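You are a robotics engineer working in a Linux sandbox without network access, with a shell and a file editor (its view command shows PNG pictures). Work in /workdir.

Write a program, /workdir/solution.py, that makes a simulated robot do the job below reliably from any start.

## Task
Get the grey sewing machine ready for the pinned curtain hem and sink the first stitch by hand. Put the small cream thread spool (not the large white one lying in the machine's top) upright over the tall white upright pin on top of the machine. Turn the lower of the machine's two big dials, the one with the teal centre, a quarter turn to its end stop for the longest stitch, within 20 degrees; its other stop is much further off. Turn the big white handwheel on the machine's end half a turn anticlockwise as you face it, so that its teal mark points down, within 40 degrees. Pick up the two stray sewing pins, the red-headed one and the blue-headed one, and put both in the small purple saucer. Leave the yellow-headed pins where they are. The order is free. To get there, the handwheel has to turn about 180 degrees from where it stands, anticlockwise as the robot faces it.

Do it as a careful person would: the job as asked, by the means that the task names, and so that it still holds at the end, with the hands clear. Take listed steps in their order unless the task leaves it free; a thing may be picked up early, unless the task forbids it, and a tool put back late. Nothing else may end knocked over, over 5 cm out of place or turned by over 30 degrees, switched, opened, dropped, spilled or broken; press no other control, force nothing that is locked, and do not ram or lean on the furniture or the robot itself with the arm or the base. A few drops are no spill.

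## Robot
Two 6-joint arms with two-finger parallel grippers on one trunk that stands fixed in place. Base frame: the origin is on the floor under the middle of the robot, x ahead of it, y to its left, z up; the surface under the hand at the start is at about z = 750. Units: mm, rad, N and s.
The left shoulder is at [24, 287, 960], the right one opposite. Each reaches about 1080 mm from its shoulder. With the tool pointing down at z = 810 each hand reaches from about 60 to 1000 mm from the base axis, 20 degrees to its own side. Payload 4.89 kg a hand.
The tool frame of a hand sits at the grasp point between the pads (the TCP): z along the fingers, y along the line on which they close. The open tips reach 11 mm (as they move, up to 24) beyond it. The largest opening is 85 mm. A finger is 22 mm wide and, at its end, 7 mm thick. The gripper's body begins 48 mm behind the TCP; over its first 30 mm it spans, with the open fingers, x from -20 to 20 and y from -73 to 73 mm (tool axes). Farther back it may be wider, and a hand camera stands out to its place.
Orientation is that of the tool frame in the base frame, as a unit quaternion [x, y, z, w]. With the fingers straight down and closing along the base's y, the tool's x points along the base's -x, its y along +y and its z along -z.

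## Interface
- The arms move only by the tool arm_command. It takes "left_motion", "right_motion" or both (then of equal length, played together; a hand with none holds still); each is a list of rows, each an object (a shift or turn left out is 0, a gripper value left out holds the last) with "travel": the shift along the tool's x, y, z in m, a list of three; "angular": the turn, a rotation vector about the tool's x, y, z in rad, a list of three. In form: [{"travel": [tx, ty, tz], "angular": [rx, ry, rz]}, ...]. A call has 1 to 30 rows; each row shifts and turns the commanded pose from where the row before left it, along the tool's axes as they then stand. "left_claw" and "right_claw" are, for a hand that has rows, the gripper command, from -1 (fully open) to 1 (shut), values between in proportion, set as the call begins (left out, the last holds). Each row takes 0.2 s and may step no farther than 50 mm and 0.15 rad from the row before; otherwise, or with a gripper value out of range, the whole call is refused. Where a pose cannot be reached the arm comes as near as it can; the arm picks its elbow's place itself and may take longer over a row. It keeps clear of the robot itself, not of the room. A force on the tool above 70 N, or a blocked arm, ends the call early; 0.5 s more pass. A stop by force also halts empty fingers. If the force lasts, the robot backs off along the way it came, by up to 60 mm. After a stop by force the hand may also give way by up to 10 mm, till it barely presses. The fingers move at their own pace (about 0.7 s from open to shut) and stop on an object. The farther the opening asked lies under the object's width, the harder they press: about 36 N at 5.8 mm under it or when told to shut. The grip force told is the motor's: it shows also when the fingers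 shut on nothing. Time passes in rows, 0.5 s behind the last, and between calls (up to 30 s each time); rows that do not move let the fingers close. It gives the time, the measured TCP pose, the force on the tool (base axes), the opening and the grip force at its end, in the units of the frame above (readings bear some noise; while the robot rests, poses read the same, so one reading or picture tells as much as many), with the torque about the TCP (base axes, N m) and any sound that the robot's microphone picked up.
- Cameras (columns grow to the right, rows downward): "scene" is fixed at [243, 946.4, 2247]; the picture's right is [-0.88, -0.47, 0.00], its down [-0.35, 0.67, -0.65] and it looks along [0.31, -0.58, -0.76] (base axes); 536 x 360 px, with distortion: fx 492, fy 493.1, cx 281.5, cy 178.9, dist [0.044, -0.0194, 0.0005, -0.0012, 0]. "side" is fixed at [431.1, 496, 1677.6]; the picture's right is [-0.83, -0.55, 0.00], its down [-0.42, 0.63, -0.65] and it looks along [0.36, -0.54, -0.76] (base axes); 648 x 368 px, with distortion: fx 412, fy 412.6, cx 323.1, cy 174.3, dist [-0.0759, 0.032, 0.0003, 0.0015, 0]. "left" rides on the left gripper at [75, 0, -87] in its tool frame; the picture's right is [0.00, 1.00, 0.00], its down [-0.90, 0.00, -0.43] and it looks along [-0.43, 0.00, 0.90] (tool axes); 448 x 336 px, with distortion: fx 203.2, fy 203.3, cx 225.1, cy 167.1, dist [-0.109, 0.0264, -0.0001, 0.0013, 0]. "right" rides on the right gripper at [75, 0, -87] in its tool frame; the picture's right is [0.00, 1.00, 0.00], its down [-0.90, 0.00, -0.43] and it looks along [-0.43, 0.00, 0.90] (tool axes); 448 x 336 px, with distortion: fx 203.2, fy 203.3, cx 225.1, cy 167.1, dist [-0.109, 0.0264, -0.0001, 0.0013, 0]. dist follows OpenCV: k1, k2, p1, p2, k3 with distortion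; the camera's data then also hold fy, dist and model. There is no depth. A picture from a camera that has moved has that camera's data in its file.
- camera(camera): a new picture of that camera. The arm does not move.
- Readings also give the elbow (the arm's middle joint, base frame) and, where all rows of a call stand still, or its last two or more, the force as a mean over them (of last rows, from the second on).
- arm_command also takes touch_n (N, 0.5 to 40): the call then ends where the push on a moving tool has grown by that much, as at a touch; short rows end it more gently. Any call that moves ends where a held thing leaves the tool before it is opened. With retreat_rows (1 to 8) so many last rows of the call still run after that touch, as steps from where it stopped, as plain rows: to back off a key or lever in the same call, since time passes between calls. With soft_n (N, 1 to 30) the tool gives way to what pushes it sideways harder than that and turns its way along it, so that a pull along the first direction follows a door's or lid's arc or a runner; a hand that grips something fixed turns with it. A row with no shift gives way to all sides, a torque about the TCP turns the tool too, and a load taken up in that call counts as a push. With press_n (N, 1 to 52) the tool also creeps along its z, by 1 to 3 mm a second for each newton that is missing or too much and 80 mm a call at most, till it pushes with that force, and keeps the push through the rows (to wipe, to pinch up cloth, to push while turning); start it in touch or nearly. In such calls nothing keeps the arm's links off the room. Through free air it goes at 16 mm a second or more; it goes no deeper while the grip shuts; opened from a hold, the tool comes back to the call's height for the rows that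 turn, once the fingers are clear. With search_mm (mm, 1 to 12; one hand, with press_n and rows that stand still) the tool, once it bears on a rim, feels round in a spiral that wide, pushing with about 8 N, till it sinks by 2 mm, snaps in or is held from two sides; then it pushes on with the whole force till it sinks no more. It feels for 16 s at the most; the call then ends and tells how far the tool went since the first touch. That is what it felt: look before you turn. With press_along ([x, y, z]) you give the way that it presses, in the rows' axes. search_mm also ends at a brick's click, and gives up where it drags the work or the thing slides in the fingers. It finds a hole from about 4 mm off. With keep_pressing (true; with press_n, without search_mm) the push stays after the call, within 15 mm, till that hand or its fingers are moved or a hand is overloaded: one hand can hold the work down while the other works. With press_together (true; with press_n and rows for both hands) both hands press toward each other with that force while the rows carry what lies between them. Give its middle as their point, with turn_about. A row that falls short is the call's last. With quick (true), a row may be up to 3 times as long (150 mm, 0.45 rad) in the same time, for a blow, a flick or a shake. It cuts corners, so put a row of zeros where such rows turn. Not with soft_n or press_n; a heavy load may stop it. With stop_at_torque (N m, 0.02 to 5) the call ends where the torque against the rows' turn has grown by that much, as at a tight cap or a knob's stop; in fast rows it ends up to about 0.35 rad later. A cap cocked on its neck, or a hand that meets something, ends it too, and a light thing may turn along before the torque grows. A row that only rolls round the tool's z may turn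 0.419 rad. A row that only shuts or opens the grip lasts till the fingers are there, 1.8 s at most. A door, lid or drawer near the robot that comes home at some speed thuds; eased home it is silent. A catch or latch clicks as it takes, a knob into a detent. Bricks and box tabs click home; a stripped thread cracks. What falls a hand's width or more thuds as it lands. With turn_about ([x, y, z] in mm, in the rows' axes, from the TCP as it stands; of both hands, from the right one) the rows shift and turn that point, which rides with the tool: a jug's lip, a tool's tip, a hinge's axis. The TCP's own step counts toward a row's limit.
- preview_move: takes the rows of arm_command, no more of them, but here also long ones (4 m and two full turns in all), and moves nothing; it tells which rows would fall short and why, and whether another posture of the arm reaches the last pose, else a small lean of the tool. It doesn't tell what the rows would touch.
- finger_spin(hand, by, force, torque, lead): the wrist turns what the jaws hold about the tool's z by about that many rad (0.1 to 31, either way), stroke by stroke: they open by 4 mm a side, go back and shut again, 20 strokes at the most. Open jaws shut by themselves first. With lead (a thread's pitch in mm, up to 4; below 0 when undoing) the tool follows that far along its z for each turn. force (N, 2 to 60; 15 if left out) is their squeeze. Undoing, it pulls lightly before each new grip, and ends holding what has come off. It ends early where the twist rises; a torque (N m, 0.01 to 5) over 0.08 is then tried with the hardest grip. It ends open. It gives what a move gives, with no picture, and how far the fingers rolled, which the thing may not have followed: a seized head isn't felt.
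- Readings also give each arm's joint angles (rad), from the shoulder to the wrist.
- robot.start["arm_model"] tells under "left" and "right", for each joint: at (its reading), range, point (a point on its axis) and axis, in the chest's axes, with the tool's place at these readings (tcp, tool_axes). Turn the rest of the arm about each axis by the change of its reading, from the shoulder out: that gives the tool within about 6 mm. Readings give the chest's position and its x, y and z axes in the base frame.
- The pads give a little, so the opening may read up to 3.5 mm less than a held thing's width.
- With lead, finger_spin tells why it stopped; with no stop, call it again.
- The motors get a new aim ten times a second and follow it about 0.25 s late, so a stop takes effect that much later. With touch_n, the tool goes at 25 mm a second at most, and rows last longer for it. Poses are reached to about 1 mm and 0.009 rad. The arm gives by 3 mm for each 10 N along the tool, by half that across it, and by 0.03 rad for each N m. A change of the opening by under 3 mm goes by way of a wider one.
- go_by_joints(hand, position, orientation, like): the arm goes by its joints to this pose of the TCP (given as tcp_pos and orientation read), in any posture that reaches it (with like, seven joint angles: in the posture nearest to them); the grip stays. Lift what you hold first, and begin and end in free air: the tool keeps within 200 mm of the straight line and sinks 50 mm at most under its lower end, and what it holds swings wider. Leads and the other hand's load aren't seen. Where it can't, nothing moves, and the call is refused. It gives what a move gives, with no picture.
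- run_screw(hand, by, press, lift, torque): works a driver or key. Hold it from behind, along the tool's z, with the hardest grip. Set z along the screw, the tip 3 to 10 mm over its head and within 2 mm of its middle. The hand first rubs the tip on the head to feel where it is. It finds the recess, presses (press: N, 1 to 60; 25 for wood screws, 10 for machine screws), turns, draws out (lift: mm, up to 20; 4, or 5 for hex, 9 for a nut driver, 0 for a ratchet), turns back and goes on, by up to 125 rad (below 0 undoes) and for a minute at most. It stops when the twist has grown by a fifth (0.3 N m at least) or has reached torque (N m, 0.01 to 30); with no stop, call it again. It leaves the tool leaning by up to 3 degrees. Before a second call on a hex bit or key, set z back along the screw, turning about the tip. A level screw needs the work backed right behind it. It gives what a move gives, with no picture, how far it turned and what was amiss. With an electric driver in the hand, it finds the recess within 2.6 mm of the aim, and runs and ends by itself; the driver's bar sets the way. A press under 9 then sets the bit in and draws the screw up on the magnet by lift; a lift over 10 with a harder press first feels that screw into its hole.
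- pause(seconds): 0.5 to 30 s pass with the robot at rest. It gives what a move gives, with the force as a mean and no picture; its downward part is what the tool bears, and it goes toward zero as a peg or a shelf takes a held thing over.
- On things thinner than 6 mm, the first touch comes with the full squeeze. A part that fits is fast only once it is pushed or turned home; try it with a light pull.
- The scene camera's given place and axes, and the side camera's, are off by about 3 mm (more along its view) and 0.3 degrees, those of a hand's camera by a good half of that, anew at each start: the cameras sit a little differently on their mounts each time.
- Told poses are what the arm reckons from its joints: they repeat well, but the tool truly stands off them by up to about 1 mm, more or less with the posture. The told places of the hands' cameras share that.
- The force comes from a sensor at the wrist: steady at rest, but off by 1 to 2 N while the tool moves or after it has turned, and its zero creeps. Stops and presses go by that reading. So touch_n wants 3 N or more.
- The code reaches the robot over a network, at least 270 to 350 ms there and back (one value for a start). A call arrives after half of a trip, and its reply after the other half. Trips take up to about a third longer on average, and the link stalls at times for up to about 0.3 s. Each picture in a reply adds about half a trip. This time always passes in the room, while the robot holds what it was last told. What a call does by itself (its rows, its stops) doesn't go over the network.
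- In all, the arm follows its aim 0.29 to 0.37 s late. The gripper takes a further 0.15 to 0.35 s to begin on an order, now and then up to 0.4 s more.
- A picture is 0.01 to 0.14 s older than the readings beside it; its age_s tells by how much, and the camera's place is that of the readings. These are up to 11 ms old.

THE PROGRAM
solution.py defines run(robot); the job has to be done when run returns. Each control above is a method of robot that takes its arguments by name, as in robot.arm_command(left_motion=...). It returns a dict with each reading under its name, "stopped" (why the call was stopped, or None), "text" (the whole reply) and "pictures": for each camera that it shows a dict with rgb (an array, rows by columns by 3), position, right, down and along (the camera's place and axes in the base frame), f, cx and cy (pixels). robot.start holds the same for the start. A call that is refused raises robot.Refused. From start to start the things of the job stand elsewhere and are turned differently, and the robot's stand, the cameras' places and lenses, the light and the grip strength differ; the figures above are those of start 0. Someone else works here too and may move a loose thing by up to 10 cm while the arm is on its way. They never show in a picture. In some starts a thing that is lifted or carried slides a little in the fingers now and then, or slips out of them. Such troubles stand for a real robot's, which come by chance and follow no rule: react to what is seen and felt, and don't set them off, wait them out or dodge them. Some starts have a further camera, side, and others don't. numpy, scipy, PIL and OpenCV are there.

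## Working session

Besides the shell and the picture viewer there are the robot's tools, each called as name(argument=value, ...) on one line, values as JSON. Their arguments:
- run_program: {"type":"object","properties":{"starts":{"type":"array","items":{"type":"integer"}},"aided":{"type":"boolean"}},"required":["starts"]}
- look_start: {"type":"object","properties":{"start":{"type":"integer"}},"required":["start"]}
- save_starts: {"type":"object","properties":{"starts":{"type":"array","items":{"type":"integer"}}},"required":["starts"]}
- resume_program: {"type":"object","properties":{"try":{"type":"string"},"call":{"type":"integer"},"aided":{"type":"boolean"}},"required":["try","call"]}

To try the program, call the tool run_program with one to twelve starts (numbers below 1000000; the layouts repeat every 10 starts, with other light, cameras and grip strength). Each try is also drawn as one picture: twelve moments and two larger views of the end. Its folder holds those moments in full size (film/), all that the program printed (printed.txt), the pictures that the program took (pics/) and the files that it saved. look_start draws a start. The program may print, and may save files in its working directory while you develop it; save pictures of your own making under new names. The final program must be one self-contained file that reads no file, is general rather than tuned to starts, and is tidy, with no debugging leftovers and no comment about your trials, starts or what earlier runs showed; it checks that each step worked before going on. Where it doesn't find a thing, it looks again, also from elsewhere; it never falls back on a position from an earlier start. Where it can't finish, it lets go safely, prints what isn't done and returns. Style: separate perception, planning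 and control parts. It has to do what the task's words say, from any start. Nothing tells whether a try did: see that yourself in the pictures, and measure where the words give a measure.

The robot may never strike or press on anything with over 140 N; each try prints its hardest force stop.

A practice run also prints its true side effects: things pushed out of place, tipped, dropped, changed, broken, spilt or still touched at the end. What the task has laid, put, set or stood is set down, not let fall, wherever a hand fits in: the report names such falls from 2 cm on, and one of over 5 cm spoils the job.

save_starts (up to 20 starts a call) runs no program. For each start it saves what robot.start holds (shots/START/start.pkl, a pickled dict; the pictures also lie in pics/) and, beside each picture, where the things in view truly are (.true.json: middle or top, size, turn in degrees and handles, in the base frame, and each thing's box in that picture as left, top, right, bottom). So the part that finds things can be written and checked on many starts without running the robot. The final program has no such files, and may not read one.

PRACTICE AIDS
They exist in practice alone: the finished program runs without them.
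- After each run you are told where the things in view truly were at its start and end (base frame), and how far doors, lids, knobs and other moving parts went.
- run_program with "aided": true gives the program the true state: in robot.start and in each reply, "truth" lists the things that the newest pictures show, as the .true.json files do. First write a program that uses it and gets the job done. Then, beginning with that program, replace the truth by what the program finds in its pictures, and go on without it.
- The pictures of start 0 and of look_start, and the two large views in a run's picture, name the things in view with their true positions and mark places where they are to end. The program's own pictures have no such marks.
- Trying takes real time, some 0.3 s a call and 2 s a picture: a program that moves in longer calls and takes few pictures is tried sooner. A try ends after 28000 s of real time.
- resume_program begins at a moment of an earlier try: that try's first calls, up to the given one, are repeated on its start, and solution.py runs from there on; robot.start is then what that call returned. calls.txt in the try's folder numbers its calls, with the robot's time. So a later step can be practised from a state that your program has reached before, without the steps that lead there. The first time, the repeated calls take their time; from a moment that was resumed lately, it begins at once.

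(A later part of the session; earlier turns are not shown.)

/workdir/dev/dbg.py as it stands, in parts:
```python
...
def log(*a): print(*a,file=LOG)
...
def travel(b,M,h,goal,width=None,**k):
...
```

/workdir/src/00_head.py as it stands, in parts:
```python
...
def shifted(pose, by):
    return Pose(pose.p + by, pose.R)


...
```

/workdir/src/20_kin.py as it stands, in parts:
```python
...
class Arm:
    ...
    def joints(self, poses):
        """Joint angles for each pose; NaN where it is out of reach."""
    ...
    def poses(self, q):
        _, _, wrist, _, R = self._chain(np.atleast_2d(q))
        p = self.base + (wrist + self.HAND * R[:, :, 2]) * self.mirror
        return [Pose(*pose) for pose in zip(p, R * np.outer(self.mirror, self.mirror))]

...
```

```bash
cd /workdir && ls && ls src dev runs tmp && cat src/00_head.py && cat src/20_kin.py
```

```text
__pycache__
dev
mk.sh
pics
runs
shots
solution.py
src
start0
tmp
dev:
base.py
cam.py
dbg.py
e1.py
e2.py
e3.py
e4.py
e5.py
fake.py
mos.py

runs:
002_start3
003_start3
004_start2
005_start2

src:
00_head.py
20_kin.py
25_plan.py
30_ctl.py

tmp:
a.py
left0.png
left1.png
mos.py
ov.py
right0.png
right1.png
scene0.png
scene1.png
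side0.png
side1.png
t.py
z.png
z2.png
"""Gets the sewing machine ready: spool on its pin, stitch length dial to its stop,
handwheel half a turn, and the two stray pins into the saucer.

The file has three parts: perception (pictures to places), planning (places to
arm postures and paths) and control (paths to robot calls, and the job's steps).
Lengths are in mm, angles in rad, and places in the base frame unless said otherwise.
"""
import itertools
import math
from collections import namedtuple

import cv2
import numpy as np
from scipy.optimize import least_squares
from scipy.spatial.distance import cdist
from scipy.spatial.transform import Rotation

X, Y, Z = np.eye(3)
DEG = math.pi / 180
HANDS = ("left", "right")
TABLE = 750.0

# Sizes of the things. Places on the machine are (u, v, h): u runs from the handwheel's
# end toward the needle, v from the handwheel's axis toward the dials, h up from the table.
WHEEL_FACE, WHEEL_RADIUS = np.array([-27.0, 0.0, 226.0]), 34.0
DIAL_FACE, DIAL_RADIUS, DIAL_HUB_RADIUS = np.array([70.6, 73.5, 133.0]), 34.5, 14.5
UPPER_DIAL_FACE, UPPER_DIAL_RADIUS = np.array([62.5, 73.0, 228.0]), 26.0
POST_SEAT, POST_TIP, POST_RADIUS = np.array([36.9, -35.0, 288.0]), np.array([36.9, -35.0, 345.0]), 3.0
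SPOOL_RADIUS, SPOOL_HEIGHT = 14.5, 56.0
SAUCER_RADIUS, SAUCER_HEIGHT = 37.5, 14.0
PIN_LENGTH, PIN_HEAD_RADIUS = 39.0, 2.0

Pose = namedtuple("Pose", "p R")
Spool = namedtuple("Spool", "centre axis")  # the axis points from its foot to its top
Pin = namedtuple("Pin", "head shaft")  # the shaft points from its head to its point


def unit(v):
    return v / np.linalg.norm(v, axis=-1, keepdims=True)


def turn(axis, angle):
    """Rotation matrix about a unit axis; an array of angles gives a stack of them."""
    return Rotation.from_rotvec(np.multiply.outer(angle, axis)).as_matrix()


def heading(azimuth, dip=0.0):
    """Unit vector toward an azimuth, dipping below the horizontal."""
    return np.array([math.cos(azimuth) * math.cos(dip), math.sin(azimuth) * math.cos(dip), -math.sin(dip)])


def wrap(angle):
    return (angle + math.pi) % (2 * math.pi) - math.pi


def shifted(pose, by):
    return Pose(pose.p + by, pose.R)


def swung(pose, centre, axis, angle):
    """The pose after a turn about the axis through centre."""
    R = turn(axis, angle)
    return Pose(centre + R @ (pose.p - centre), R @ pose.R)


class Machine:
    """Where the sewing machine stands."""

    def __init__(self, x, y, yaw, z=TABLE):
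        self.origin, self.yaw = np.array([x, y, z]), yaw
        self.axes = turn(Z, yaw)
        self.u, self.v = self.axes[:, 0], self.axes[:, 1]

    def place(self, local):
        return self.origin + np.asarray(local, float) @ self.axes.T

    def local(self, points):
        return (points - self.origin) @ self.axes


# ======================================================================================
# Planning
# ======================================================================================

DOWN = np.diag([-1.0, 1.0, -1.0])
CAMERA_AT, CAMERA_PITCH = np.array([75.0, 0.0, -87.0]), 25.5 * DEG
OPEN = 85.0

Option = namedtuple("Option", "cost poses")


def tip_reach(width):
    """How far the fingertips stand beyond the TCP; they swing on 57.5 mm links."""
    return math.sqrt(57.5 ** 2 - (width / 2 - 5.5) ** 2) - 33.0


def leaning(azimuth, tilt, roll=0.0):
    """Tool axes, tilted from straight down toward an azimuth; at roll 0 the camera is behind."""
    return turn(Z, azimuth) @ turn(Y, -tilt) @ DOWN @ turn(Z, roll)


def viewing(target, azimuth, dip, distance, roll=0.0):
    """The pose from which the hand's camera looks at target."""
    R = turn(heading(azimuth, dip), roll) @ leaning(azimuth, math.pi / 2 - dip - CAMERA_PITCH)
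    return Pose(target - distance * heading(azimuth, dip) - R @ CAMERA_AT, R)


def between(a, b, step=15.0, twist=0.06):
    """Poses along the straight way from a to b, without a."""
    spin = Rotation.from_matrix(a.R.T @ b.R).as_rotvec()
    n = max(1, math.ceil(np.linalg.norm(b.p - a.p) / step), math.ceil(np.linalg.norm(spin) / twist))
    parts = np.arange(1, n + 1) / n
    turns = Rotation.from_rotvec(np.outer(parts, spin)).as_matrix()
    return [Pose(a.p + t * (b.p - a.p), a.R @ R) for t, R in zip(parts, turns)]


def hand_balls(width):
    """Balls (x, y, z, radius in the tool frame) that cover the hand; the fingers' come first."""
    tip, half = tip_reach(width), width / 2
    finger = [(6.5, half + 3.5, tip - 4.5, 4.5), (-6.5, half + 3.5, tip - 4.5, 4.5), (0, half + 5, tip - 16, 10),
              (0, half + 7, tip - 31, 12), (0, half + 14, tip - 50, 19), (0, 0.4 * half + 38, -58, 21), (0, 40, -80, 21)]
    body = [(0, 0, -85, 36), (0, 0, -112, 43), (0, 0, -145, 44), (0, 0, -180, 44), (0, 0, -215, 44), (0, 0, -255, 44),
            (-42, 0, -102, 28), (55, 0, -113, 20), (81, 10, -100, 23), (81, -10, -100, 23)]
    return np.array([(x, side * y, z, r) for x, y, z, r in finger for side in (1, -1)] + body, float)


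class Arm:
    """Kinematics of one arm, elbow up. The left arm is reckoned as the mirror image of the right."""
    UPPER, FORE, SIDE, WRIST, HAND = 425.0, 392.0, 134.0, 100.0, 242.0

    def __init__(self, hand, start):
        model = start["arm_model"][hand]
        self.mirror = np.array([1.0, -1.0 if hand == "left" else 1.0, 1.0])
        self.base = np.add(start["chest position"], model["point"][0])
        self.low, self.high = (np.delete(model["range"], 2, axis=0) + [0.12, -0.12]).T
        self.low[2], self.high[2] = 0.25, 2.6
        self.low[4], self.high[4] = 0.35, 2.65

    def joints(self, poses):
        """Joint angles for each pose; NaN where it is out of reach."""
        p = (np.array([pose.p for pose in poses]) - self.base) * self.mirror
        R = np.array([pose.R for pose in poses]) * np.outer(self.mirror, self.mirror)
        wrist = p - self.HAND * R[:, :, 2]
        radius = np.hypot(wrist[:, 0], wrist[:, 1])
        with np.errstate(invalid="ignore"):
            pan = np.arctan2(wrist[:, 1], wrist[:, 0]) - np.arcsin(np.minimum(self.SIDE / radius, 1))
            R = turn(Z, -pan) @ R
            swing = np.arccos(np.clip(R[:, 1, 2], -1, 1))
            pitch = np.arctan2(-R[:, 0, 2], -R[:, 2, 2])
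            out = np.sqrt(radius ** 2 - self.SIDE ** 2) - self.WRIST * np.cos(pitch)
            up = wrist[:, 2] + self.WRIST * np.sin(pitch)
            elbow = np.arccos((out ** 2 + up ** 2 - self.UPPER ** 2 - self.FORE ** 2) / (2 * self.UPPER * self.FORE))
        lift = np.arctan2(out, up) - np.arctan2(self.FORE * np.sin(elbow), self.UPPER + self.FORE * np.cos(elbow))
        rest = (turn(Y, pitch) @ turn(X, math.pi / 2 - swing) @ DOWN).transpose(0, 2, 1) @ R
        q = np.column_stack([pan, lift, elbow, lift + elbow - pitch, swing, np.arctan2(rest[:, 1, 0], rest[:, 0, 0])])
        q[~np.all((q >= self.low) & (q <= self.high), axis=1)] = np.nan
        return q

    def _chain(self, q):
        """Elbow, wrist joint, wrist centre and the arm plane's normal (mirrored, from the base), and the tool axes."""
        pan = turn(Z, q[:, 0])
        pitch = pan @ turn(Y, q[:, 1] + q[:, 2] - q[:, 3])
        elbow = self.UPPER * (pan @ turn(Y, q[:, 1]))[:, :, 2]
        knuckle = elbow + self.FORE * (pan @ turn(Y, q[:, 1] + q[:, 2]))[:, :, 2]
        wrist = knuckle + self.SIDE * pan[:, :, 1] + self.WRIST * pitch[:, :, 0]
        return elbow, knuckle, wrist, pan[:, :, 1], pitch @ turn(X, math.pi / 2 - q[:, 4]) @ DOWN @ turn(Z, q[:, 5])

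    def poses(self, q):
        _, _, wrist, _, R = self._chain(np.atleast_2d(q))
        p = self.base + (wrist + self.HAND * R[:, :, 2]) * self.mirror
        return [Pose(*pose) for pose in zip(p, R * np.outer(self.mirror, self.mirror))]

    def balls(self, q, width):
        """Centres (posture by ball by 3) and radii of balls that cover the hand, then the arm's links."""
        elbow, knuckle, wrist, side, R = self._chain(np.atleast_2d(q))
        hand = hand_balls(width)
        centres = [(wrist + self.HAND * R[:, :, 2])[:, None] + np.einsum("nij,kj->nki", R, hand[:, :3])]
        radii = [hand[:, 3]]
        for a, b, radius, count in ((knuckle + 134 * side, wrist, 46, 4), (knuckle - 28 * side, knuckle + 95 * side, 50, 4),
                                    (elbow + 7 * side, knuckle + 7 * side, 42, 14), (elbow + 20 * side, elbow + 150 * side, 62, 4),
                                    (138 * side, elbow + 138 * side, 55, 9)):
            centres.append(a[:, None] + np.linspace(0, 1, count)[:, None] * (b - a)[:, None])
            radii.append(np.full(count, radius))
        return self.base + np.concatenate(centres, axis=1) * self.mirror, np.concatenate(radii)

    def strain(self, q):
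        """A cost for postures with a joint near its limit or a far-turned wrist."""
        to_limit = np.minimum(q - self.low, self.high - q).min(axis=-1)
        return 50 * np.maximum(0, 0.15 - to_limit) + np.abs(q[..., 5]) + np.abs(q[..., 4] - math.pi / 2)


def box_distance(points, low, high):
    outside = np.maximum(np.asarray(low) - points, points - np.asarray(high))
    return np.linalg.norm(np.maximum(outside, 0), axis=-1) + np.minimum(outside.max(axis=-1), 0)


class Room:
    """What one arm has to keep clear of: table, machine, the things behind it, loose things and the other arm."""
    MACHINE = {"bed": ((0, -62, 0), (328, 93, 85)), "body": ((0, -62, 0), (332, 54, 286)),
               "wheel": ((-28, -34, 192), (0, 34, 260)), "dial": ((36, 54, 98), (105, 81, 168)),
               "upper dial": ((36, 54, 202), (89, 74, 254)), "winder": ((5, -5, 286), (95, 28, 307)),
               "large spool": ((75, -58, 286), (285, 28, 307)), "post": ((33, -39, 286), (41, -31, 346)),
               "plug": ((-110, -60, 0), (0, -10, 50)), "hem": ((185, 54, 0), (380, 170, 85)),
               "levers": ((180, 54, 200), (330, 72, 270))}
    SPOOL_ON_POST = {"post": ((22, -50, 286), (52, -20, 346))}
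    # The monitor and the dress forms stand in a row behind the machine, square to the table.
    BACKDROP_TURN = 10.3 * DEG
    BACKDROP = (((-432, -290, 0), (20, -150, 427)), ((-325, -290, 0), (-90, -95, 25)), ((20, -600, 0), (400, -190, 480)))
    FINGERS, HAND = 14, 24

    def __init__(self, arm, machine, other_balls, loose=(), spool_placed=False, touching=None):
        self.arm, self.machine, self.other = arm, machine, other_balls
        self.loose = list(loose)
        self.boxes = {**self.MACHINE, **(self.SPOOL_ON_POST if spool_placed else {})}
        self.boxes.pop(touching, None)

    def gaps(self, q, width):
        """Free space around each ball of the arm, posture by ball."""
        centres, radii = self.arm.balls(q, width)
        gap = centres[..., 2] - TABLE
        gap[:, self.FINGERS:] -= 20
        if self.machine is not None:
            local = self.machine.local(centres)
            square = local @ turn(Z, self.BACKDROP_TURN)
            for points, boxes in ((local, self.boxes.values()), (square, self.BACKDROP)):
                for low, high in boxes:
                    gap = np.minimum(gap, box_distance(points, low, high))
        for centre, radius in self.loose:
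            gap = np.minimum(gap, np.linalg.norm(centres - centre, axis=-1) - radius)
        others, other_radii = self.other
        apart = cdist(centres.reshape(-1, 3), others[0]) - other_radii - 25
        gap = np.minimum(gap, apart.min(axis=1).reshape(gap.shape))
        camera, forearm = slice(self.HAND - 2, self.HAND), slice(self.HAND + 4, self.HAND + 22)
        own = np.linalg.norm(centres[:, camera, None] - centres[:, None, forearm], axis=-1) - radii[forearm]
        gap[:, camera] = np.minimum(gap[:, camera], own.min(axis=2))
        return gap - radii

    def slack(self, poses, width, finger_gap=2.0):
        """By how much a run of poses keeps more than the needed distance; -inf if the arm can't follow it."""
        q = self.arm.joints(poses)
        if np.isnan(q).any() or np.abs(np.diff(q, axis=0)).max(initial=0) > 1.2:
            return -math.inf
        gap = self.gaps(q, width).min(axis=0)
        return min(gap[:self.FINGERS].min() - finger_gap, gap[self.FINGERS:self.HAND].min() - 8, gap[self.HAND:].min() - 20)

    def choose(self, options, width, finger_gap=2.0):
        """The cheapest Option that the arm can follow, or None; tight spots and strained postures cost extra."""
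        q = self.arm.joints([pose for option in options for pose in option.poses]).reshape(len(options), -1, 6)
        costs = np.array([option.cost for option in options]) + self.arm.strain(q).max(axis=1)
        best = None
        for index in np.argsort(costs):
            if np.isnan(costs[index]) or (best is not None and costs[index] >= best.cost):
                break
            slack = self.slack(options[index].poses, width, finger_gap)
            cost = costs[index] + 0.5 * max(0.0, 12 - slack)
            if slack >= 0 and (best is None or cost < best.cost):
                best = Option(cost, options[index].poses)
        return best

    def route(self, start, goal, width, margin=28.0):
        """A list of postures whose straight joins keep clear of the room, or None."""
        ends = self.gaps(np.array([start, goal]), width)

        def free(a, b):
            q = np.linspace(a, b, 2 + int(np.abs(b - a).max() / 0.03))
            need = np.full((len(q), ends.shape[1]), margin)
            for end, gap in zip((start, goal), ends):
                need = np.minimum(need, gap - 3 + 40 * np.abs(q - end)[:, :3].max(axis=1, keepdims=True))
            return bool(np.all(self.gaps(q, width) >= need))

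        if free(start, goal):
            return [start, goal]
        random = np.random.default_rng(0)

        def near(centre, spread):
            q = centre + spread * (random.normal(size=6) * [0.6, 0.6, 0.8, 0.8, 0.6, 0] - [0, 0.8, 0, 0, 0, 0])
            return np.clip(q, self.arm.low, self.arm.high)

        exits, entries = [start], [goal]
        for spread in np.linspace(0.1, 0.7, 150):
            part = random.uniform(0, 0.5)
            a, b = near(start + part * (goal - start), spread), near(goal + part * (start - goal), spread)
            if free(start, a):
                exits.append(a)
                for entry in [goal] + entries[:0:-1][:4]:
                    if free(a, entry):
                        return [start, a, entry, goal]
            if free(b, goal):
                entries.append(b)
                for way_out in [start] + exits[:0:-1][:4]:
                    if free(way_out, b):
                        return [start, way_out, b, goal]
        return None
```

```bash
cd /workdir && cat src/25_plan.py src/30_ctl.py && cat dev/dbg.py dev/e5.py mk.sh
```

```text
def in_hand(pose, thing):
    """A spool or pin, restated in the tool frame."""
    return type(thing)(pose.R.T @ (thing[0] - pose.p), pose.R.T @ thing[1])


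def in_room(pose, thing):
    return type(thing)(pose.p + pose.R @ thing[0], pose.R @ thing[1])


def view_options(target, azimuth, dip, distance, leeway=45):
    """Camera poses on target, the cheaper the nearer to the wished one (angles in degrees)."""
    steps = [step for step in (0, -10, 10, -20, 20, -32, 32, -45, 45) if abs(step) <= leeway]
    return [Option(0.5 * abs(aside) + abs(lower) + 0.2 * back,
                   [viewing(target, (azimuth + aside) * DEG, (dip + lower) * DEG, distance + back)])
            for aside, lower, back in itertools.product(steps, steps, (0, 40, 90)) if 0 <= dip + lower <= 90]


def knob_grip(face, outward, tilt, clock, depth):
    """Grip across a knob's rim that reaches depth behind its face.

    The hand leans off the knob's axis by tilt, toward the clock angle (clockwise from the top).
    """
    z, y = -math.cos(tilt) * outward - math.sin(tilt) * Z, np.cross(outward, Z)
    tip = tip_reach(2 * DIAL_RADIUS)
    out = (tip - 4.5) * math.cos(tilt) + 6.5 * math.sin(tilt) + 4.5 - depth
    pose = Pose(face + out * outward + (tip - 9) * math.sin(tilt) * Z, np.column_stack([np.cross(y, z), y, z]))
    return swung(pose, face, -outward, clock)


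def plan_strokes(room, face, outward, depth, angle):
    """How to turn a knob clockwise by angle in the fewest strokes: (tilt, first clock angle, stroke), or None."""
    clocks, plans = np.arange(-180, 181, 3) * DEG, []
    for tilt in np.array([0, 8, 15, 22, 30, 35, 40, 45, 52, 60]) * DEG:
        grips = [knob_grip(face, outward, tilt, clock, depth) for clock in clocks]
        usable = [room.slack([grip, shifted(grip, 30 * outward)], 80.0) >= 0 for grip in grips]
        for good, run in itertools.groupby(zip(usable, clocks), key=lambda pair: pair[0]):
            run = [clock for _, clock in run]
            span = run[-1] - run[0]
            if good and span > 4 * DEG:
                strokes = math.ceil(abs(angle) / span)
                stroke, spare = angle / strokes, span - abs(angle) / strokes
                reserve = min(spare / 2, 15 * DEG)
                middle = np.clip(-stroke / 2, run[0] + abs(stroke) / 2 + reserve, run[-1] - abs(stroke) / 2 - reserve)
                plans.append((strokes + 0.5 * tilt - 15 * min(reserve, 5 * DEG), tilt, middle - stroke / 2, stroke))
    return min(plans)[1:] if plans else None


def spool_grips(spool, tilt):
    """Ways (above, on it, lifted) to take the spool so that the tool leans by tilt once the spool is upright."""
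    if spool.axis[2] > 0.7:
        turns = [(0.0, leaning(azimuth * DEG, tilt)) for azimuth in range(-90, 91, 5)]
    else:
        toward_foot = math.atan2(-spool.axis[1], -spool.axis[0])
        turns = [(0.0, leaning(toward_foot, math.pi / 2 - abs(tilt), math.pi if tilt > 0 else 0.0))]
    options = []
    for cost, R in turns:
        grip = Pose(spool.centre + 4 * spool.axis - 9 * R[:, 2], R)
        lowest = grip.p[2] + tip_reach(2 * SPOOL_RADIUS) * R[2, 2] - 11 * abs(R[2, 0])
        grip = shifted(grip, max(0.0, TABLE + 4 - lowest) * Z)
        options.append(Option(cost, [shifted(grip, -70 * R[:, 2]), grip, shifted(grip, -50 * R[:, 2])]))
    return options


def spool_settings(held, foot, rise):
    """Ways (above, down, withdrawn) to stand the held spool upright on foot."""
    upright = Rotation.align_vectors([Z, Y], [held.axis, Y], weights=[np.inf, 1])[0].as_matrix()
    options = []
    for azimuth in range(-180, 180, 5):
        R = turn(Z, azimuth * DEG) @ upright
        down = Pose(foot + SPOOL_HEIGHT / 2 * Z - R @ held.centre, R)
        options.append(Option(0.0, [shifted(down, rise * Z), down, shifted(down, -65 * R[:, 2])]))
    return options


def pin_grips(pin):
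    """Ways (above, on the table) to pinch a pin's head between the very fingertips."""
    options, along = [], math.atan2(pin.shaft[1], pin.shaft[0])
    for flip, skew, tilt in itertools.product((0, 180), (0, -15, 15, -30, 30, -45, 45), range(-40, 41, 5)):
        R = leaning(along + (flip + skew) * DEG, tilt * DEG)
        # The head goes to the pad's low corner, or, with a level pad, to the side where the shaft leaves it.
        inset = min(6.0, 0.75 / math.tan(abs(tilt) * DEG) - 0.75 * math.tan(abs(tilt) * DEG)) if tilt else 6.0
        side = np.sign(tilt) if tilt else np.sign(pin.shaft @ R[:, 0])
        corner = pin.head - PIN_HEAD_RADIUS * Z + side * inset * unit(R[:, 0] * [1, 1, 0])
        grip = Pose(corner - R @ [11 * side, 0, tip_reach(10.0)], R)
        options.append(Option(abs(tilt) + 0.25 * abs(skew) + flip / 60, [shifted(grip, -45 * R[:, 2]), grip]))
    return options


def pin_releases(held, saucer):
    """Ways (above, low in the saucer) to let a held pin go over the saucer's middle."""
    options, point = [], held.head + PIN_LENGTH * held.shaft
    ends = np.array([[11, 0, tip_reach(10.0)], [-11, 0, tip_reach(10.0)], point])
    for azimuth, tilt in itertools.product(range(-180, 180, 15), range(-50, 51, 5)):
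        R = leaning(azimuth * DEG, tilt * DEG)
        p = saucer - R @ (0.6 * held.head + 0.4 * point)
        p[2] = TABLE + 10 - (ends @ R.T)[:, 2].min()
        fall = (p + R @ (held.head + point) / 2)[2] - TABLE - 5
        options.append(Option(fall + 0.1 * abs(tilt), [Pose(p - 45 * R[:, 2], R), Pose(p, R)]))
    return options


# ======================================================================================
# Control
# ======================================================================================

class Trouble(Exception):
    """A step could not go on as planned."""


class Body:
    """Moves the arms, works the grippers and takes pictures."""

    def __init__(self, robot):
        self.robot, self.reading = robot, robot.start
        self.arms = {hand: Arm(hand, robot.start) for hand in HANDS}
        self.aim = {hand: self.pose(hand) for hand in HANDS}

    def pose(self, hand):
        return Pose(np.array(self.reading[hand + "_tcp_pos"], float),
                    Rotation.from_quat(self.reading[hand + "_orientation"]).as_matrix())

    def joints(self, hand):
        return np.delete(self.reading[hand + "_joint angles"], 2)

    def width(self, hand):
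        return float(np.clip(self.reading[hand + "_width"], 0, OPEN))

    def force(self, hand):
        return np.array(self.reading[hand + "_force"], float)

    def look(self, camera):
        return View(self.robot.camera(camera=camera)["pictures"][camera])

    def follow(self, hand, poses, width=None, **options):
        """Plays one row for each pose. Returns why the motion ended early, or None."""
        if width is not None:
            options[hand + "_claw"] = float(np.clip(1 - 2 * width / OPEN, -1, 1))
        for first in range(0, len(poses), 30):
            rows, aim = [], self.aim[hand]
            for pose in poses[first:first + 30]:
                rows.append({"travel": (aim.R.T @ (pose.p - aim.p) / 1000).tolist(),
                             "angular": Rotation.from_matrix(aim.R.T @ pose.R).as_rotvec().tolist()})
                aim = pose
            self.reading = self.robot.arm_command(**{hand + "_motion": rows}, **options)
            stopped = self.reading["stopped"]
            gave_way = stopped or "press_n" in options or "soft_n" in options
            self.aim[hand] = self.pose(hand) if gave_way else aim
            if stopped:
                return stopped
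        return None

    def line(self, hand, goal, speed=100.0, width=None, **options):
        """Moves straight to goal at about speed mm/s."""
        return self.follow(hand, between(self.aim[hand], goal, 0.2 * speed, 0.1), width, **options)

    def grip(self, hand, width):
        self.follow(hand, [self.aim[hand]], width)

    def along(self, hand, route, speed=170.0, width=None):
        """Moves through a list of postures."""
        arm, poses = self.arms[hand], []
        self.aim[hand] = self.pose(hand)
        for a, b in zip(route, route[1:]):
            fine = arm.poses(np.linspace(a, b, 21))
            shift = max(np.linalg.norm(g.p - f.p) for f, g in zip(fine, fine[1:]))
            spin = max(Rotation.from_matrix(f.R.T @ g.R).magnitude() for f, g in zip(fine, fine[1:]))
            count = math.ceil(max(20 * shift / (0.2 * speed), 20 * spin / 0.125, np.abs(b - a).max() / 0.14))
            poses += arm.poses(np.linspace(a, b, count + 1))[1:]
        return self.follow(hand, poses, width)


import pickle as _pk, time as _time
class View:
    def __init__(s,p): pass
LOG=open('log.txt','w',buffering=1)
def log(*a): print(*a,file=LOG)
class Spy:
    def __init__(s,robot):
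        s.r=robot; s.start=robot.start; s.Refused=robot.Refused; s.truth={}; s.pins=[]; s.n=0; s.note(robot.start); s.all={0:robot.start.get('truth')}
    def note(s,r):
        for t in r.get('truth') or []: s.truth[t['name']]=t
        if r.get('pictures'): s.pins=[t for t in r.get('truth') or [] if t['name']=='loose pin' and np.hypot(*(np.subtract(t['centre'],s.truth['handwheel']['pivot'])[:2]-[-97,556]))>52]
    def camera(s,camera):
        r=s.r.camera(camera=camera); s.n+=1; s.note(r)
        _pk.dump({'pic':r['pictures'][camera],'truth':r.get('truth'),'last':getattr(s,'last',None)},open(f'v{s.n:03d}_{camera}.pkl','wb'))
        log(s.n,'camera',camera,[(t['name'][-5:],t.get('centre'),t.get('yaw'),t.get('tilt')) for t in r.get('truth') or [] if t['name'] in('small saucer','thread spool') or t in s.pins])
        return r
    def __getattr__(s,name):
        def f(**k):
            r=getattr(s.r,name)(**k); s.n+=1; s.note(r); s.last={a:b for a,b in r.items() if a!='pictures'}
            h='right' if 'right_motion' in k or k.get('hand')=='right' else 'left'
            extra=[l for l in r['text'].split('\n') if not l.startswith(('left','right','chest','clock'))]
            log(s.n,r.get('clock'),h,len(k.get(h+'_motion',[])),{a:(round(b,2) if isinstance(b,float) else b) for a,b in k.items() if 'motion' not in a},r.get(h+'_tcp_pos'),'F',r.get(h+'_force'),'T',r.get(h+'_torque'),'w',r.get(h+'_width'),r.get(h+'_gripper_force'),(r['stopped'] or '').split(';')[0][15:],[e for e in extra if not e.startswith('stopped')] or '')
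            return r
        return f
PARK=np.array([-0.05,-0.45,1.45,1.0,1.57,0])
def travel(b,M,h,goal,width=None,**k):
    o='left' if h=='right' else 'right'
    room=Room(b.arms[h],M,b.arms[o].balls(b.joints(o),85),**k)
    q=goal if isinstance(goal,np.ndarray) else b.arms[h].joints([goal])[0]
    assert not np.isnan(q).any()
    rt=room.route(b.joints(h),q,max(b.width(h),width or 0))
    st=b.along(h,rt,width=width)
    log('   route',len(rt),'err',(b.pose(h).p-b.aim[h].p).round(1),Rotation.from_matrix(b.pose(h).R@b.aim[h].R.T).as_rotvec().round(4))
    assert not st,st
def knob_pose(face,n,t,c,flip,depth,w=69):
    side=np.cross(Z,n)
    d=math.cos(t)*n+math.sin(t)*Z
    z=-d; y=-side*flip; R=np.column_stack([np.cross(y,z),y,z])
    low=(tip_reach(w)-4.5)*math.cos(t)+6.5*math.sin(t)+4.5
    corner=(tip_reach(w)-9)
    p=face+n*(low-depth)+Z*corner*math.sin(t)
    return swung(Pose(p,R),face,-n,c)
def run(robot):
    robot=Spy(robot); b=Body(robot); T=robot.truth
    M=Machine(*T['handwheel']['pivot'][:2],-.18)
    rng=np.random.default_rng(int(b.pose('left').p[0]*10))
    def room(h,**k):
        o='left' if h=='right' else 'right'
        return Room(b.arms[h],M,b.arms[o].balls(b.joints(o),85),**k)
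    def see(h,tag,target,az,dip,d,**k):
        o=room(h,**k).choose(view_options(target,az,dip,d),85,15)
        travel(b,M,h,o.poses[0],width=85,**k); log('#',tag,robot.n+1); b.look(h)
    def look(h,tag): log('#',tag,robot.n+1); b.look(h)
    def bearing(h,p): d=p-b.arms[h].base; return math.atan2(d[1],d[0])/DEG
    travel(b,M,'right',PARK)
    see('left','overview',M.place([40,30,190]),-45,25,330)
    pins={}
    for u,v in[(0,260),(-30,460)]:
        t=M.place([u,v,0]); see('left','survey',t,bearing('left',t),75,240)
    travel(b,M,'left',PARK); look('scene','scene')
    h='right'
    for k in range(2):
        c=np.array(T['thread spool']['centre'])
        see(h,'spooltop',c+20*Z,bearing(h,c),60,170)
        if np.linalg.norm(c-T['thread spool']['centre'])<3: break
    seat=np.array(T['upright spool pin']['top'])
    for k in range(3):
        S=Spool(np.array(T['thread spool']['centre']),Z)
        for tilt in(30,35,38):
            g=room(h).choose(spool_grips(S,tilt*DEG),60)
            if g: break
        if not g: break
        travel(b,M,h,g.poses[0],width=70); look(h,'spoolpre')
        if np.linalg.norm(S.centre-T['thread spool']['centre'])<3: break
    if g:
      try:
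        b.line(h,g.poses[1],60); b.grip(h,0); held=in_hand(b.pose(h),S)
        assert not b.line(h,g.poses[2]); look(h,'lifted')
        o=room(h,touching='post').choose(spool_settings(held,seat,72),50)
        travel(b,M,h,shifted(o.poses[0],130*M.v+10*Z-60*M.u)); assert not b.line(h,o.poses[0]); look(h,'hover')
        b.aim[h]=b.pose(h)
        e=heading(rng.uniform(0,6.28))*rng.choice([1,1.5,2,3]); log('offset',e.round(1),np.linalg.norm(e))
        b.line(h,shifted(o.poses[1],61*Z+e)); look(h,'hover2')
        b.line(h,shifted(o.poses[1],-3*Z+e),20,touch_n=4)
        if b.pose(h).p[2]>o.poses[1].p[2]+10:
            log('stuck',b.pose(h).p-o.poses[1].p)
            b.follow(h,[b.aim[h]]*3,press_n=6,search_mm=5,press_along=(-b.aim[h].R.T@Z).tolist()); log('after',b.pose(h).p-o.poses[1].p)
        b.grip(h,50); b.line(h,o.poses[2]); look(h,'placed')
      except AssertionError as e:
        log('LOST',e); robot.pause(seconds=3); look(h,'lost'); look('scene','lost')
    travel(b,M,h,PARK,width=85,spool_placed=True)
    h='left'
    see(h,'dial',M.place(DIAL_FACE),-70,20,190)
    see(h,'wheel',M.place(WHEEL_FACE),-20,10,190)
    for u,v in[(0,260),(-30,460),(-130,340),(80,390)]:
        t=M.place([u,v,0]); see('left','survey2',t,bearing('left',t),70,190)
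        for t in robot.pins: pins[t['yaw']]=t
        if len(pins)>=2: break
    log('pins',[(t['centre'],t['yaw']) for t in pins.values()])
    def PIN(t): s=-heading(t['yaw']*DEG); return Pin(np.array([*t['centre'][:2],752])-18.5*s,s)
    for t in list(pins.values())[:2]:
      try:
        c=np.array(T['small saucer']['centre']); see(h,'saucer',c,bearing(h,c),65,170)
        see(h,'pintop',PIN(t).head,bearing(h,PIN(t).head),65,160)
        for k in range(3):
            g=room(h).choose(pin_grips(PIN(t)),20,-3); assert g,'reach'
            travel(b,M,h,g.poses[0],width=18); look(h,'pinpre')
            t2=min(robot.pins or [t],key=lambda a:np.linalg.norm(np.subtract(a['centre'],t['centre'])))
            if t2['centre']==t['centre']: break
            t=t2
        log('tilt',math.acos(-g.poses[0].R[2,2])/DEG,'cost',g.cost)
        b.aim[h]=b.pose(h)
        b.line(h,shifted(g.poses[1],5*Z)); b.line(h,shifted(g.poses[1],-4*Z),5,touch_n=3)
        log('touch',(b.pose(h).p-g.poses[1].p).round(1))
        b.line(h,shifted(b.aim[h],0.3*Z)); b.grip(h,0); held=in_hand(b.pose(h),PIN(t))
        assert not b.line(h,g.poses[0],60)
        o=room(h).choose(pin_releases(held,np.array(T['small saucer']['centre'])),20)
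        travel(b,M,h,o.poses[0]); look(h,'oversaucer')
        o=room(h).choose(pin_releases(held,np.array(T['small saucer']['centre'])),20)
        assert not b.line(h,o.poses[1],25,touch_n=3); b.grip(h,14); b.line(h,o.poses[0])
      except AssertionError as e:
        log('LOST',e); look(h,'lost'); b.line(h,shifted(b.pose(h),-40*b.pose(h).R[:,2]))
    c=np.array(T['small saucer']['centre']); see(h,'saucer',c,bearing(h,c),65,170)
#!/bin/bash
cd /workdir; cat src/00_head.py src/20_kin.py src/25_plan.py src/30_ctl.py dev/dbg.py dev/$1.py > solution.py; python3 -m py_compile solution.py; date
```

```bash
cd /workdir && cat dev/cam.py dev/fake.py tmp/t.py; grep -n LOST -B3 /tmp/fk/log.txt | cut -c1-250
```

```text
import numpy as np,cv2,pickle,math
class Cam:
    def __init__(s,p):
        s.rgb=p['rgb']; s.pos=np.array(p['position'],float)
        A=np.array([p['right'],p['down'],p['along']],float); u,_,vt=np.linalg.svd(A); s.A=u@vt
        s.K=np.array([[p['f'],0,p['cx']],[0,p.get('fy',p['f']),p['cy']],[0,0,1.]]); s.d=np.array(p.get('dist',[0]*5),float)
    def proj(s,P):
        q=(np.asarray(P,float)-s.pos)@s.A.T
        z=np.maximum(q[...,2],1e-3); x=q[...,0]/z; y=q[...,1]/z; r=x*x+y*y; k1,k2,p1,p2,k3=s.d
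        g=1+k1*r+k2*r*r+k3*r**3
        return np.stack([(x*g+2*p1*x*y+p2*(r+2*x*x))*s.K[0,0]+s.K[0,2],(y*g+p1*(r+2*y*y)+2*p2*x*y)*s.K[1,1]+s.K[1,2]],-1)
    def ray(s,uv):
        n=cv2.undistortPointsIter(np.array(uv,float).reshape(-1,1,2),s.K,s.d,None,None,(3,50,1e-9)).reshape(-1,2)
        d=np.c_[n,np.ones(len(n))]@s.A; return (d/np.linalg.norm(d,axis=1)[:,None]).reshape(np.shape(uv)[:-1]+(3,))
    def hit(s,uv,p0,n):
        d=s.ray(uv); return s.pos+d*((np.array(p0)-s.pos)@n/(d@n))[...,None]
    def sample(s,P,img=None):
        m=s.proj(P).astype(np.float32); return cv2.remap(s.rgb if img is None else img,m[...,0],m[...,1],cv2.INTER_CUBIC)
def load(f): return Cam(pickle.load(open(f,'rb'))['pic'])
U=np.array([math.cos(.18),-math.sin(.18),0]); V=np.array([math.sin(.18),math.cos(.18),0]); Z=np.array([0,0,1.]); O=np.array([792,-241,0.])
def ortho(c,p0,a,b,ar,br,sc,grid=10):
    A=np.arange(ar[0],ar[1],np.sign(ar[1]-ar[0])/sc); B=np.arange(br[0],br[1],np.sign(br[1]-br[0])/sc)
    im=np.ascontiguousarray(c.sample(p0+A[None,:,None]*a+B[:,None,None]*b)[:,:,::-1])
    ov=im.copy()
    for i,x in enumerate(A):
        if abs(x/grid-round(x/grid))<1e-4:
            cv2.line(ov,(i,0),(i,9999),(0,255,0),1)
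            if round(x/grid)%2==0: cv2.putText(im,str(round(x)),(i+1,10),0,.35,(0,0,255),1);cv2.putText(ov,str(round(x)),(i+1,10),0,.35,(0,0,255),1)
    for i,x in enumerate(B):
        if abs(x/grid-round(x/grid))<1e-4:
            cv2.line(ov,(0,i),(9999,i),(0,255,0),1)
            if round(x/grid)%2==0: cv2.putText(im,str(round(x)),(0,i-1),0,.35,(0,0,255),1);cv2.putText(ov,str(round(x)),(0,i-1),0,.35,(0,0,255),1)
    return cv2.addWeighted(im,.75,ov,.25,0)
def tri(cs,uvs):
    A=np.zeros((3,3)); b=np.zeros(3)
    for c,uv in zip(cs,uvs):
        d=c.ray(uv); M=np.eye(3)-np.outer(d,d); A+=M; b+=M@c.pos
    P=np.linalg.solve(A,b); return P,[np.round(c.proj(P)-uv,1) for c,uv in zip(cs,uvs)]
def tile(ims,cols):
    H=max(i.shape[0] for i in ims); W=max(i.shape[1] for i in ims)
    c=np.zeros(((len(ims)+cols-1)//cols*H,cols*W,3),np.uint8)
    for k,i in enumerate(ims):
        if i.ndim==2: i=np.dstack([i]*3)
        c[k//cols*H:k//cols*H+i.shape[0],k%cols*W:k%cols*W+i.shape[1]]=i
    return c
# a kinematic stand-in for the robot, to catch plain errors before a real try
import pickle,json,glob,numpy as np
from scipy.spatial.transform import Rotation
class Fake:
    class Refused(Exception): pass
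    def __init__(s,m,n,pins):
        s.m=m; s.start=pickle.load(open(f'/workdir/shots/{n}/start.pkl','rb'))
        s.start['truth']=json.load(open(f'/workdir/shots/{n}/pics/000_scene.true.json'))['things']+[{'name':'loose pin','centre':[x,y,751],'yaw':w} for x,y,w in pins]
        s.r=dict(s.start); s.arms={h:m.Arm(h,s.start) for h in m.HANDS}
    def camera(s,camera): return dict(s.r,pictures=s.start['pictures'])
    def pause(s,seconds): return dict(s.r)
    def arm_command(s,**k):
        for h in s.m.HANDS:
            if h+'_motion' not in k: continue
            p=np.array(s.r[h+'_tcp_pos']); R=Rotation.from_quat(s.r[h+'_orientation']).as_matrix()
            assert 1<=len(k[h+'_motion'])<=30
            for row in k[h+'_motion']:
                assert np.linalg.norm(row['travel'])<=.05 and np.linalg.norm(row['angular'])<=.15
                p=p+R@row['travel']*1000; R=R@Rotation.from_rotvec(row['angular']).as_matrix(); s.r['clock']+=.2
            a=s.arms[h]; lo,hi=a.low,a.high; a.low,a.high=lo-.1,hi+.1; q=a.joints([s.m.Pose(p,R)])[0]; a.low,a.high=lo,hi; assert not np.isnan(q).any()
            s.r.update({h+'_tcp_pos':p.round(1).tolist(),h+'_orientation':Rotation.from_matrix(R).as_quat().tolist(),h+'_joint angles':np.insert(q,2,0).tolist()})
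            if h+'_claw' in k: s.r[h+'_width']=(1-k[h+'_claw'])*42.5
        s.r['clock']+=1
        return dict(s.r,pictures={},text='')
import sys,os,time; sys.path[:0]=['/workdir','/workdir/dev']; os.makedirs('/tmp/fk',exist_ok=True); os.chdir('/tmp/fk')
import solution as m, fake
for n in range(10):
    t=time.time(); f=fake.Fake(m,n,[(832,125,148),(714,46,-100)]); m.run(f); print(n,f.r['clock'],time.time()-t)
843-16 31.799999999999947 right 3 {} [832.2, 53.5, 833.1] F [0.0, 0.0, 0.0] T [0.0, 0.0, 0.0] w 0.0 0.0  ['']
844-# lifted 17
845-17 camera right [('spool', [859.0, 66.0, 778.0], -145.0, 0), ('aucer', [948.0, 118.0, 757.0], 62.0, 0), ('e pin', [832, 125, 751], 148, None), ('e pin', [714, 46, 751], -100, None)]
846:LOST 
```

View /workdir/start0/pics/000_side.png

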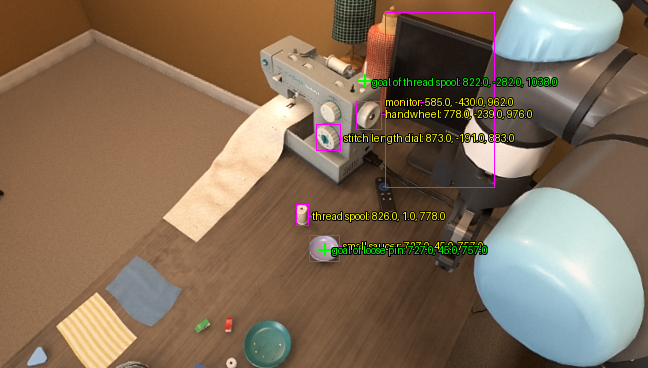

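```bash
cd /workdir && python3 - <<'E'
s=open('dev/e5.py').read()
s=s.replace("travel(b,M,h,shifted(o.poses[0],130*M.v+10*Z-60*M.u)); assert","w=shifted(o.poses[0],130*M.v+10*Z-60*M.u)\n        if np.isnan(b.arms[h].joints([w])).any(): w=shifted(o.poses[0],25*Z-40*o.poses[0].R[:,2])\n        travel(b,M,h,w); assert")
s=s.replace("log('LOST',e); robot.pause","import traceback; log('LOST',e,traceback.format_exc()[-300:]); robot.pause")
open('dev/e5.py','w').write(s)
E
./mk.sh e5; python3 tmp/t.py; grep -n LOST -A5 /tmp/fk/log.txt | cut -c1-250
```

```text
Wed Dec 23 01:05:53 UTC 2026
0 114.00000000000061 0.4730234146118164
1 115.20000000000063 0.45821380615234375
2 124.20000000000076 0.5222699642181396
3 115.60000000000063 0.49176931381225586
4 116.60000000000065 0.49480509757995605
5 117.80000000000065 0.47466135025024414
6 117.60000000000066 0.5043556690216064
7 113.20000000000068 0.4471302032470703
8 114.00000000000061 0.5033361911773682
9 118.00000000000067 0.4526636600494385
846:LOST  back (most recent call last):
847-  File "/workdir/solution.py", line 548, in run
848-    travel(b,M,h,w); assert not b.line(h,o.poses[0]); look(h,'hover')
849-    ~~~~~~^^^^^^^^^
850-  File "/workdir/solution.py", line 496, in travel
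851-    assert not np.isnan(q).any()
```

```bash
cd /workdir && python3 - <<'E'
s=open('dev/e5.py').read()
s=s.replace("w=shifted(o.poses[0],25*Z-40*o.poses[0].R[:,2])","log('q',b.arms[h].joints(o.poses).round(2).tolist(),b.arms[h].low,b.arms[h].high); w=o.poses[0]")
open('dev/e5.py','w').write(s)
E
./mk.sh e5; python3 tmp/t.py | tail -1; grep -n "LOST\|^q" -A1 /tmp/fk/log.txt | cut -c1-350
```

```text
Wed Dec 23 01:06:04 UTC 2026
9 118.00000000000067 0.447939395904541
846:q [[0.15, 0.81, 0.52, 1.5, 2.07, 1.25], [0.15, 0.78, 0.77, 1.71, 2.07, 1.25], [0.19, 0.79, 0.61, 1.53, 2.08, 1.29]] [-2.84706 -1.53806  0.25    -1.03192  0.35    -2.93433] [2.84706 1.83477 2.6     4.64475 2.65    2.93433]
847-18 36.39999999999999 right 18 {} [870.1, -277.9, 1149.8] F [0.0, 0.0, 0.0] T [0.0, 0.0, 0.0] w 0.0 0.0  ['']
```

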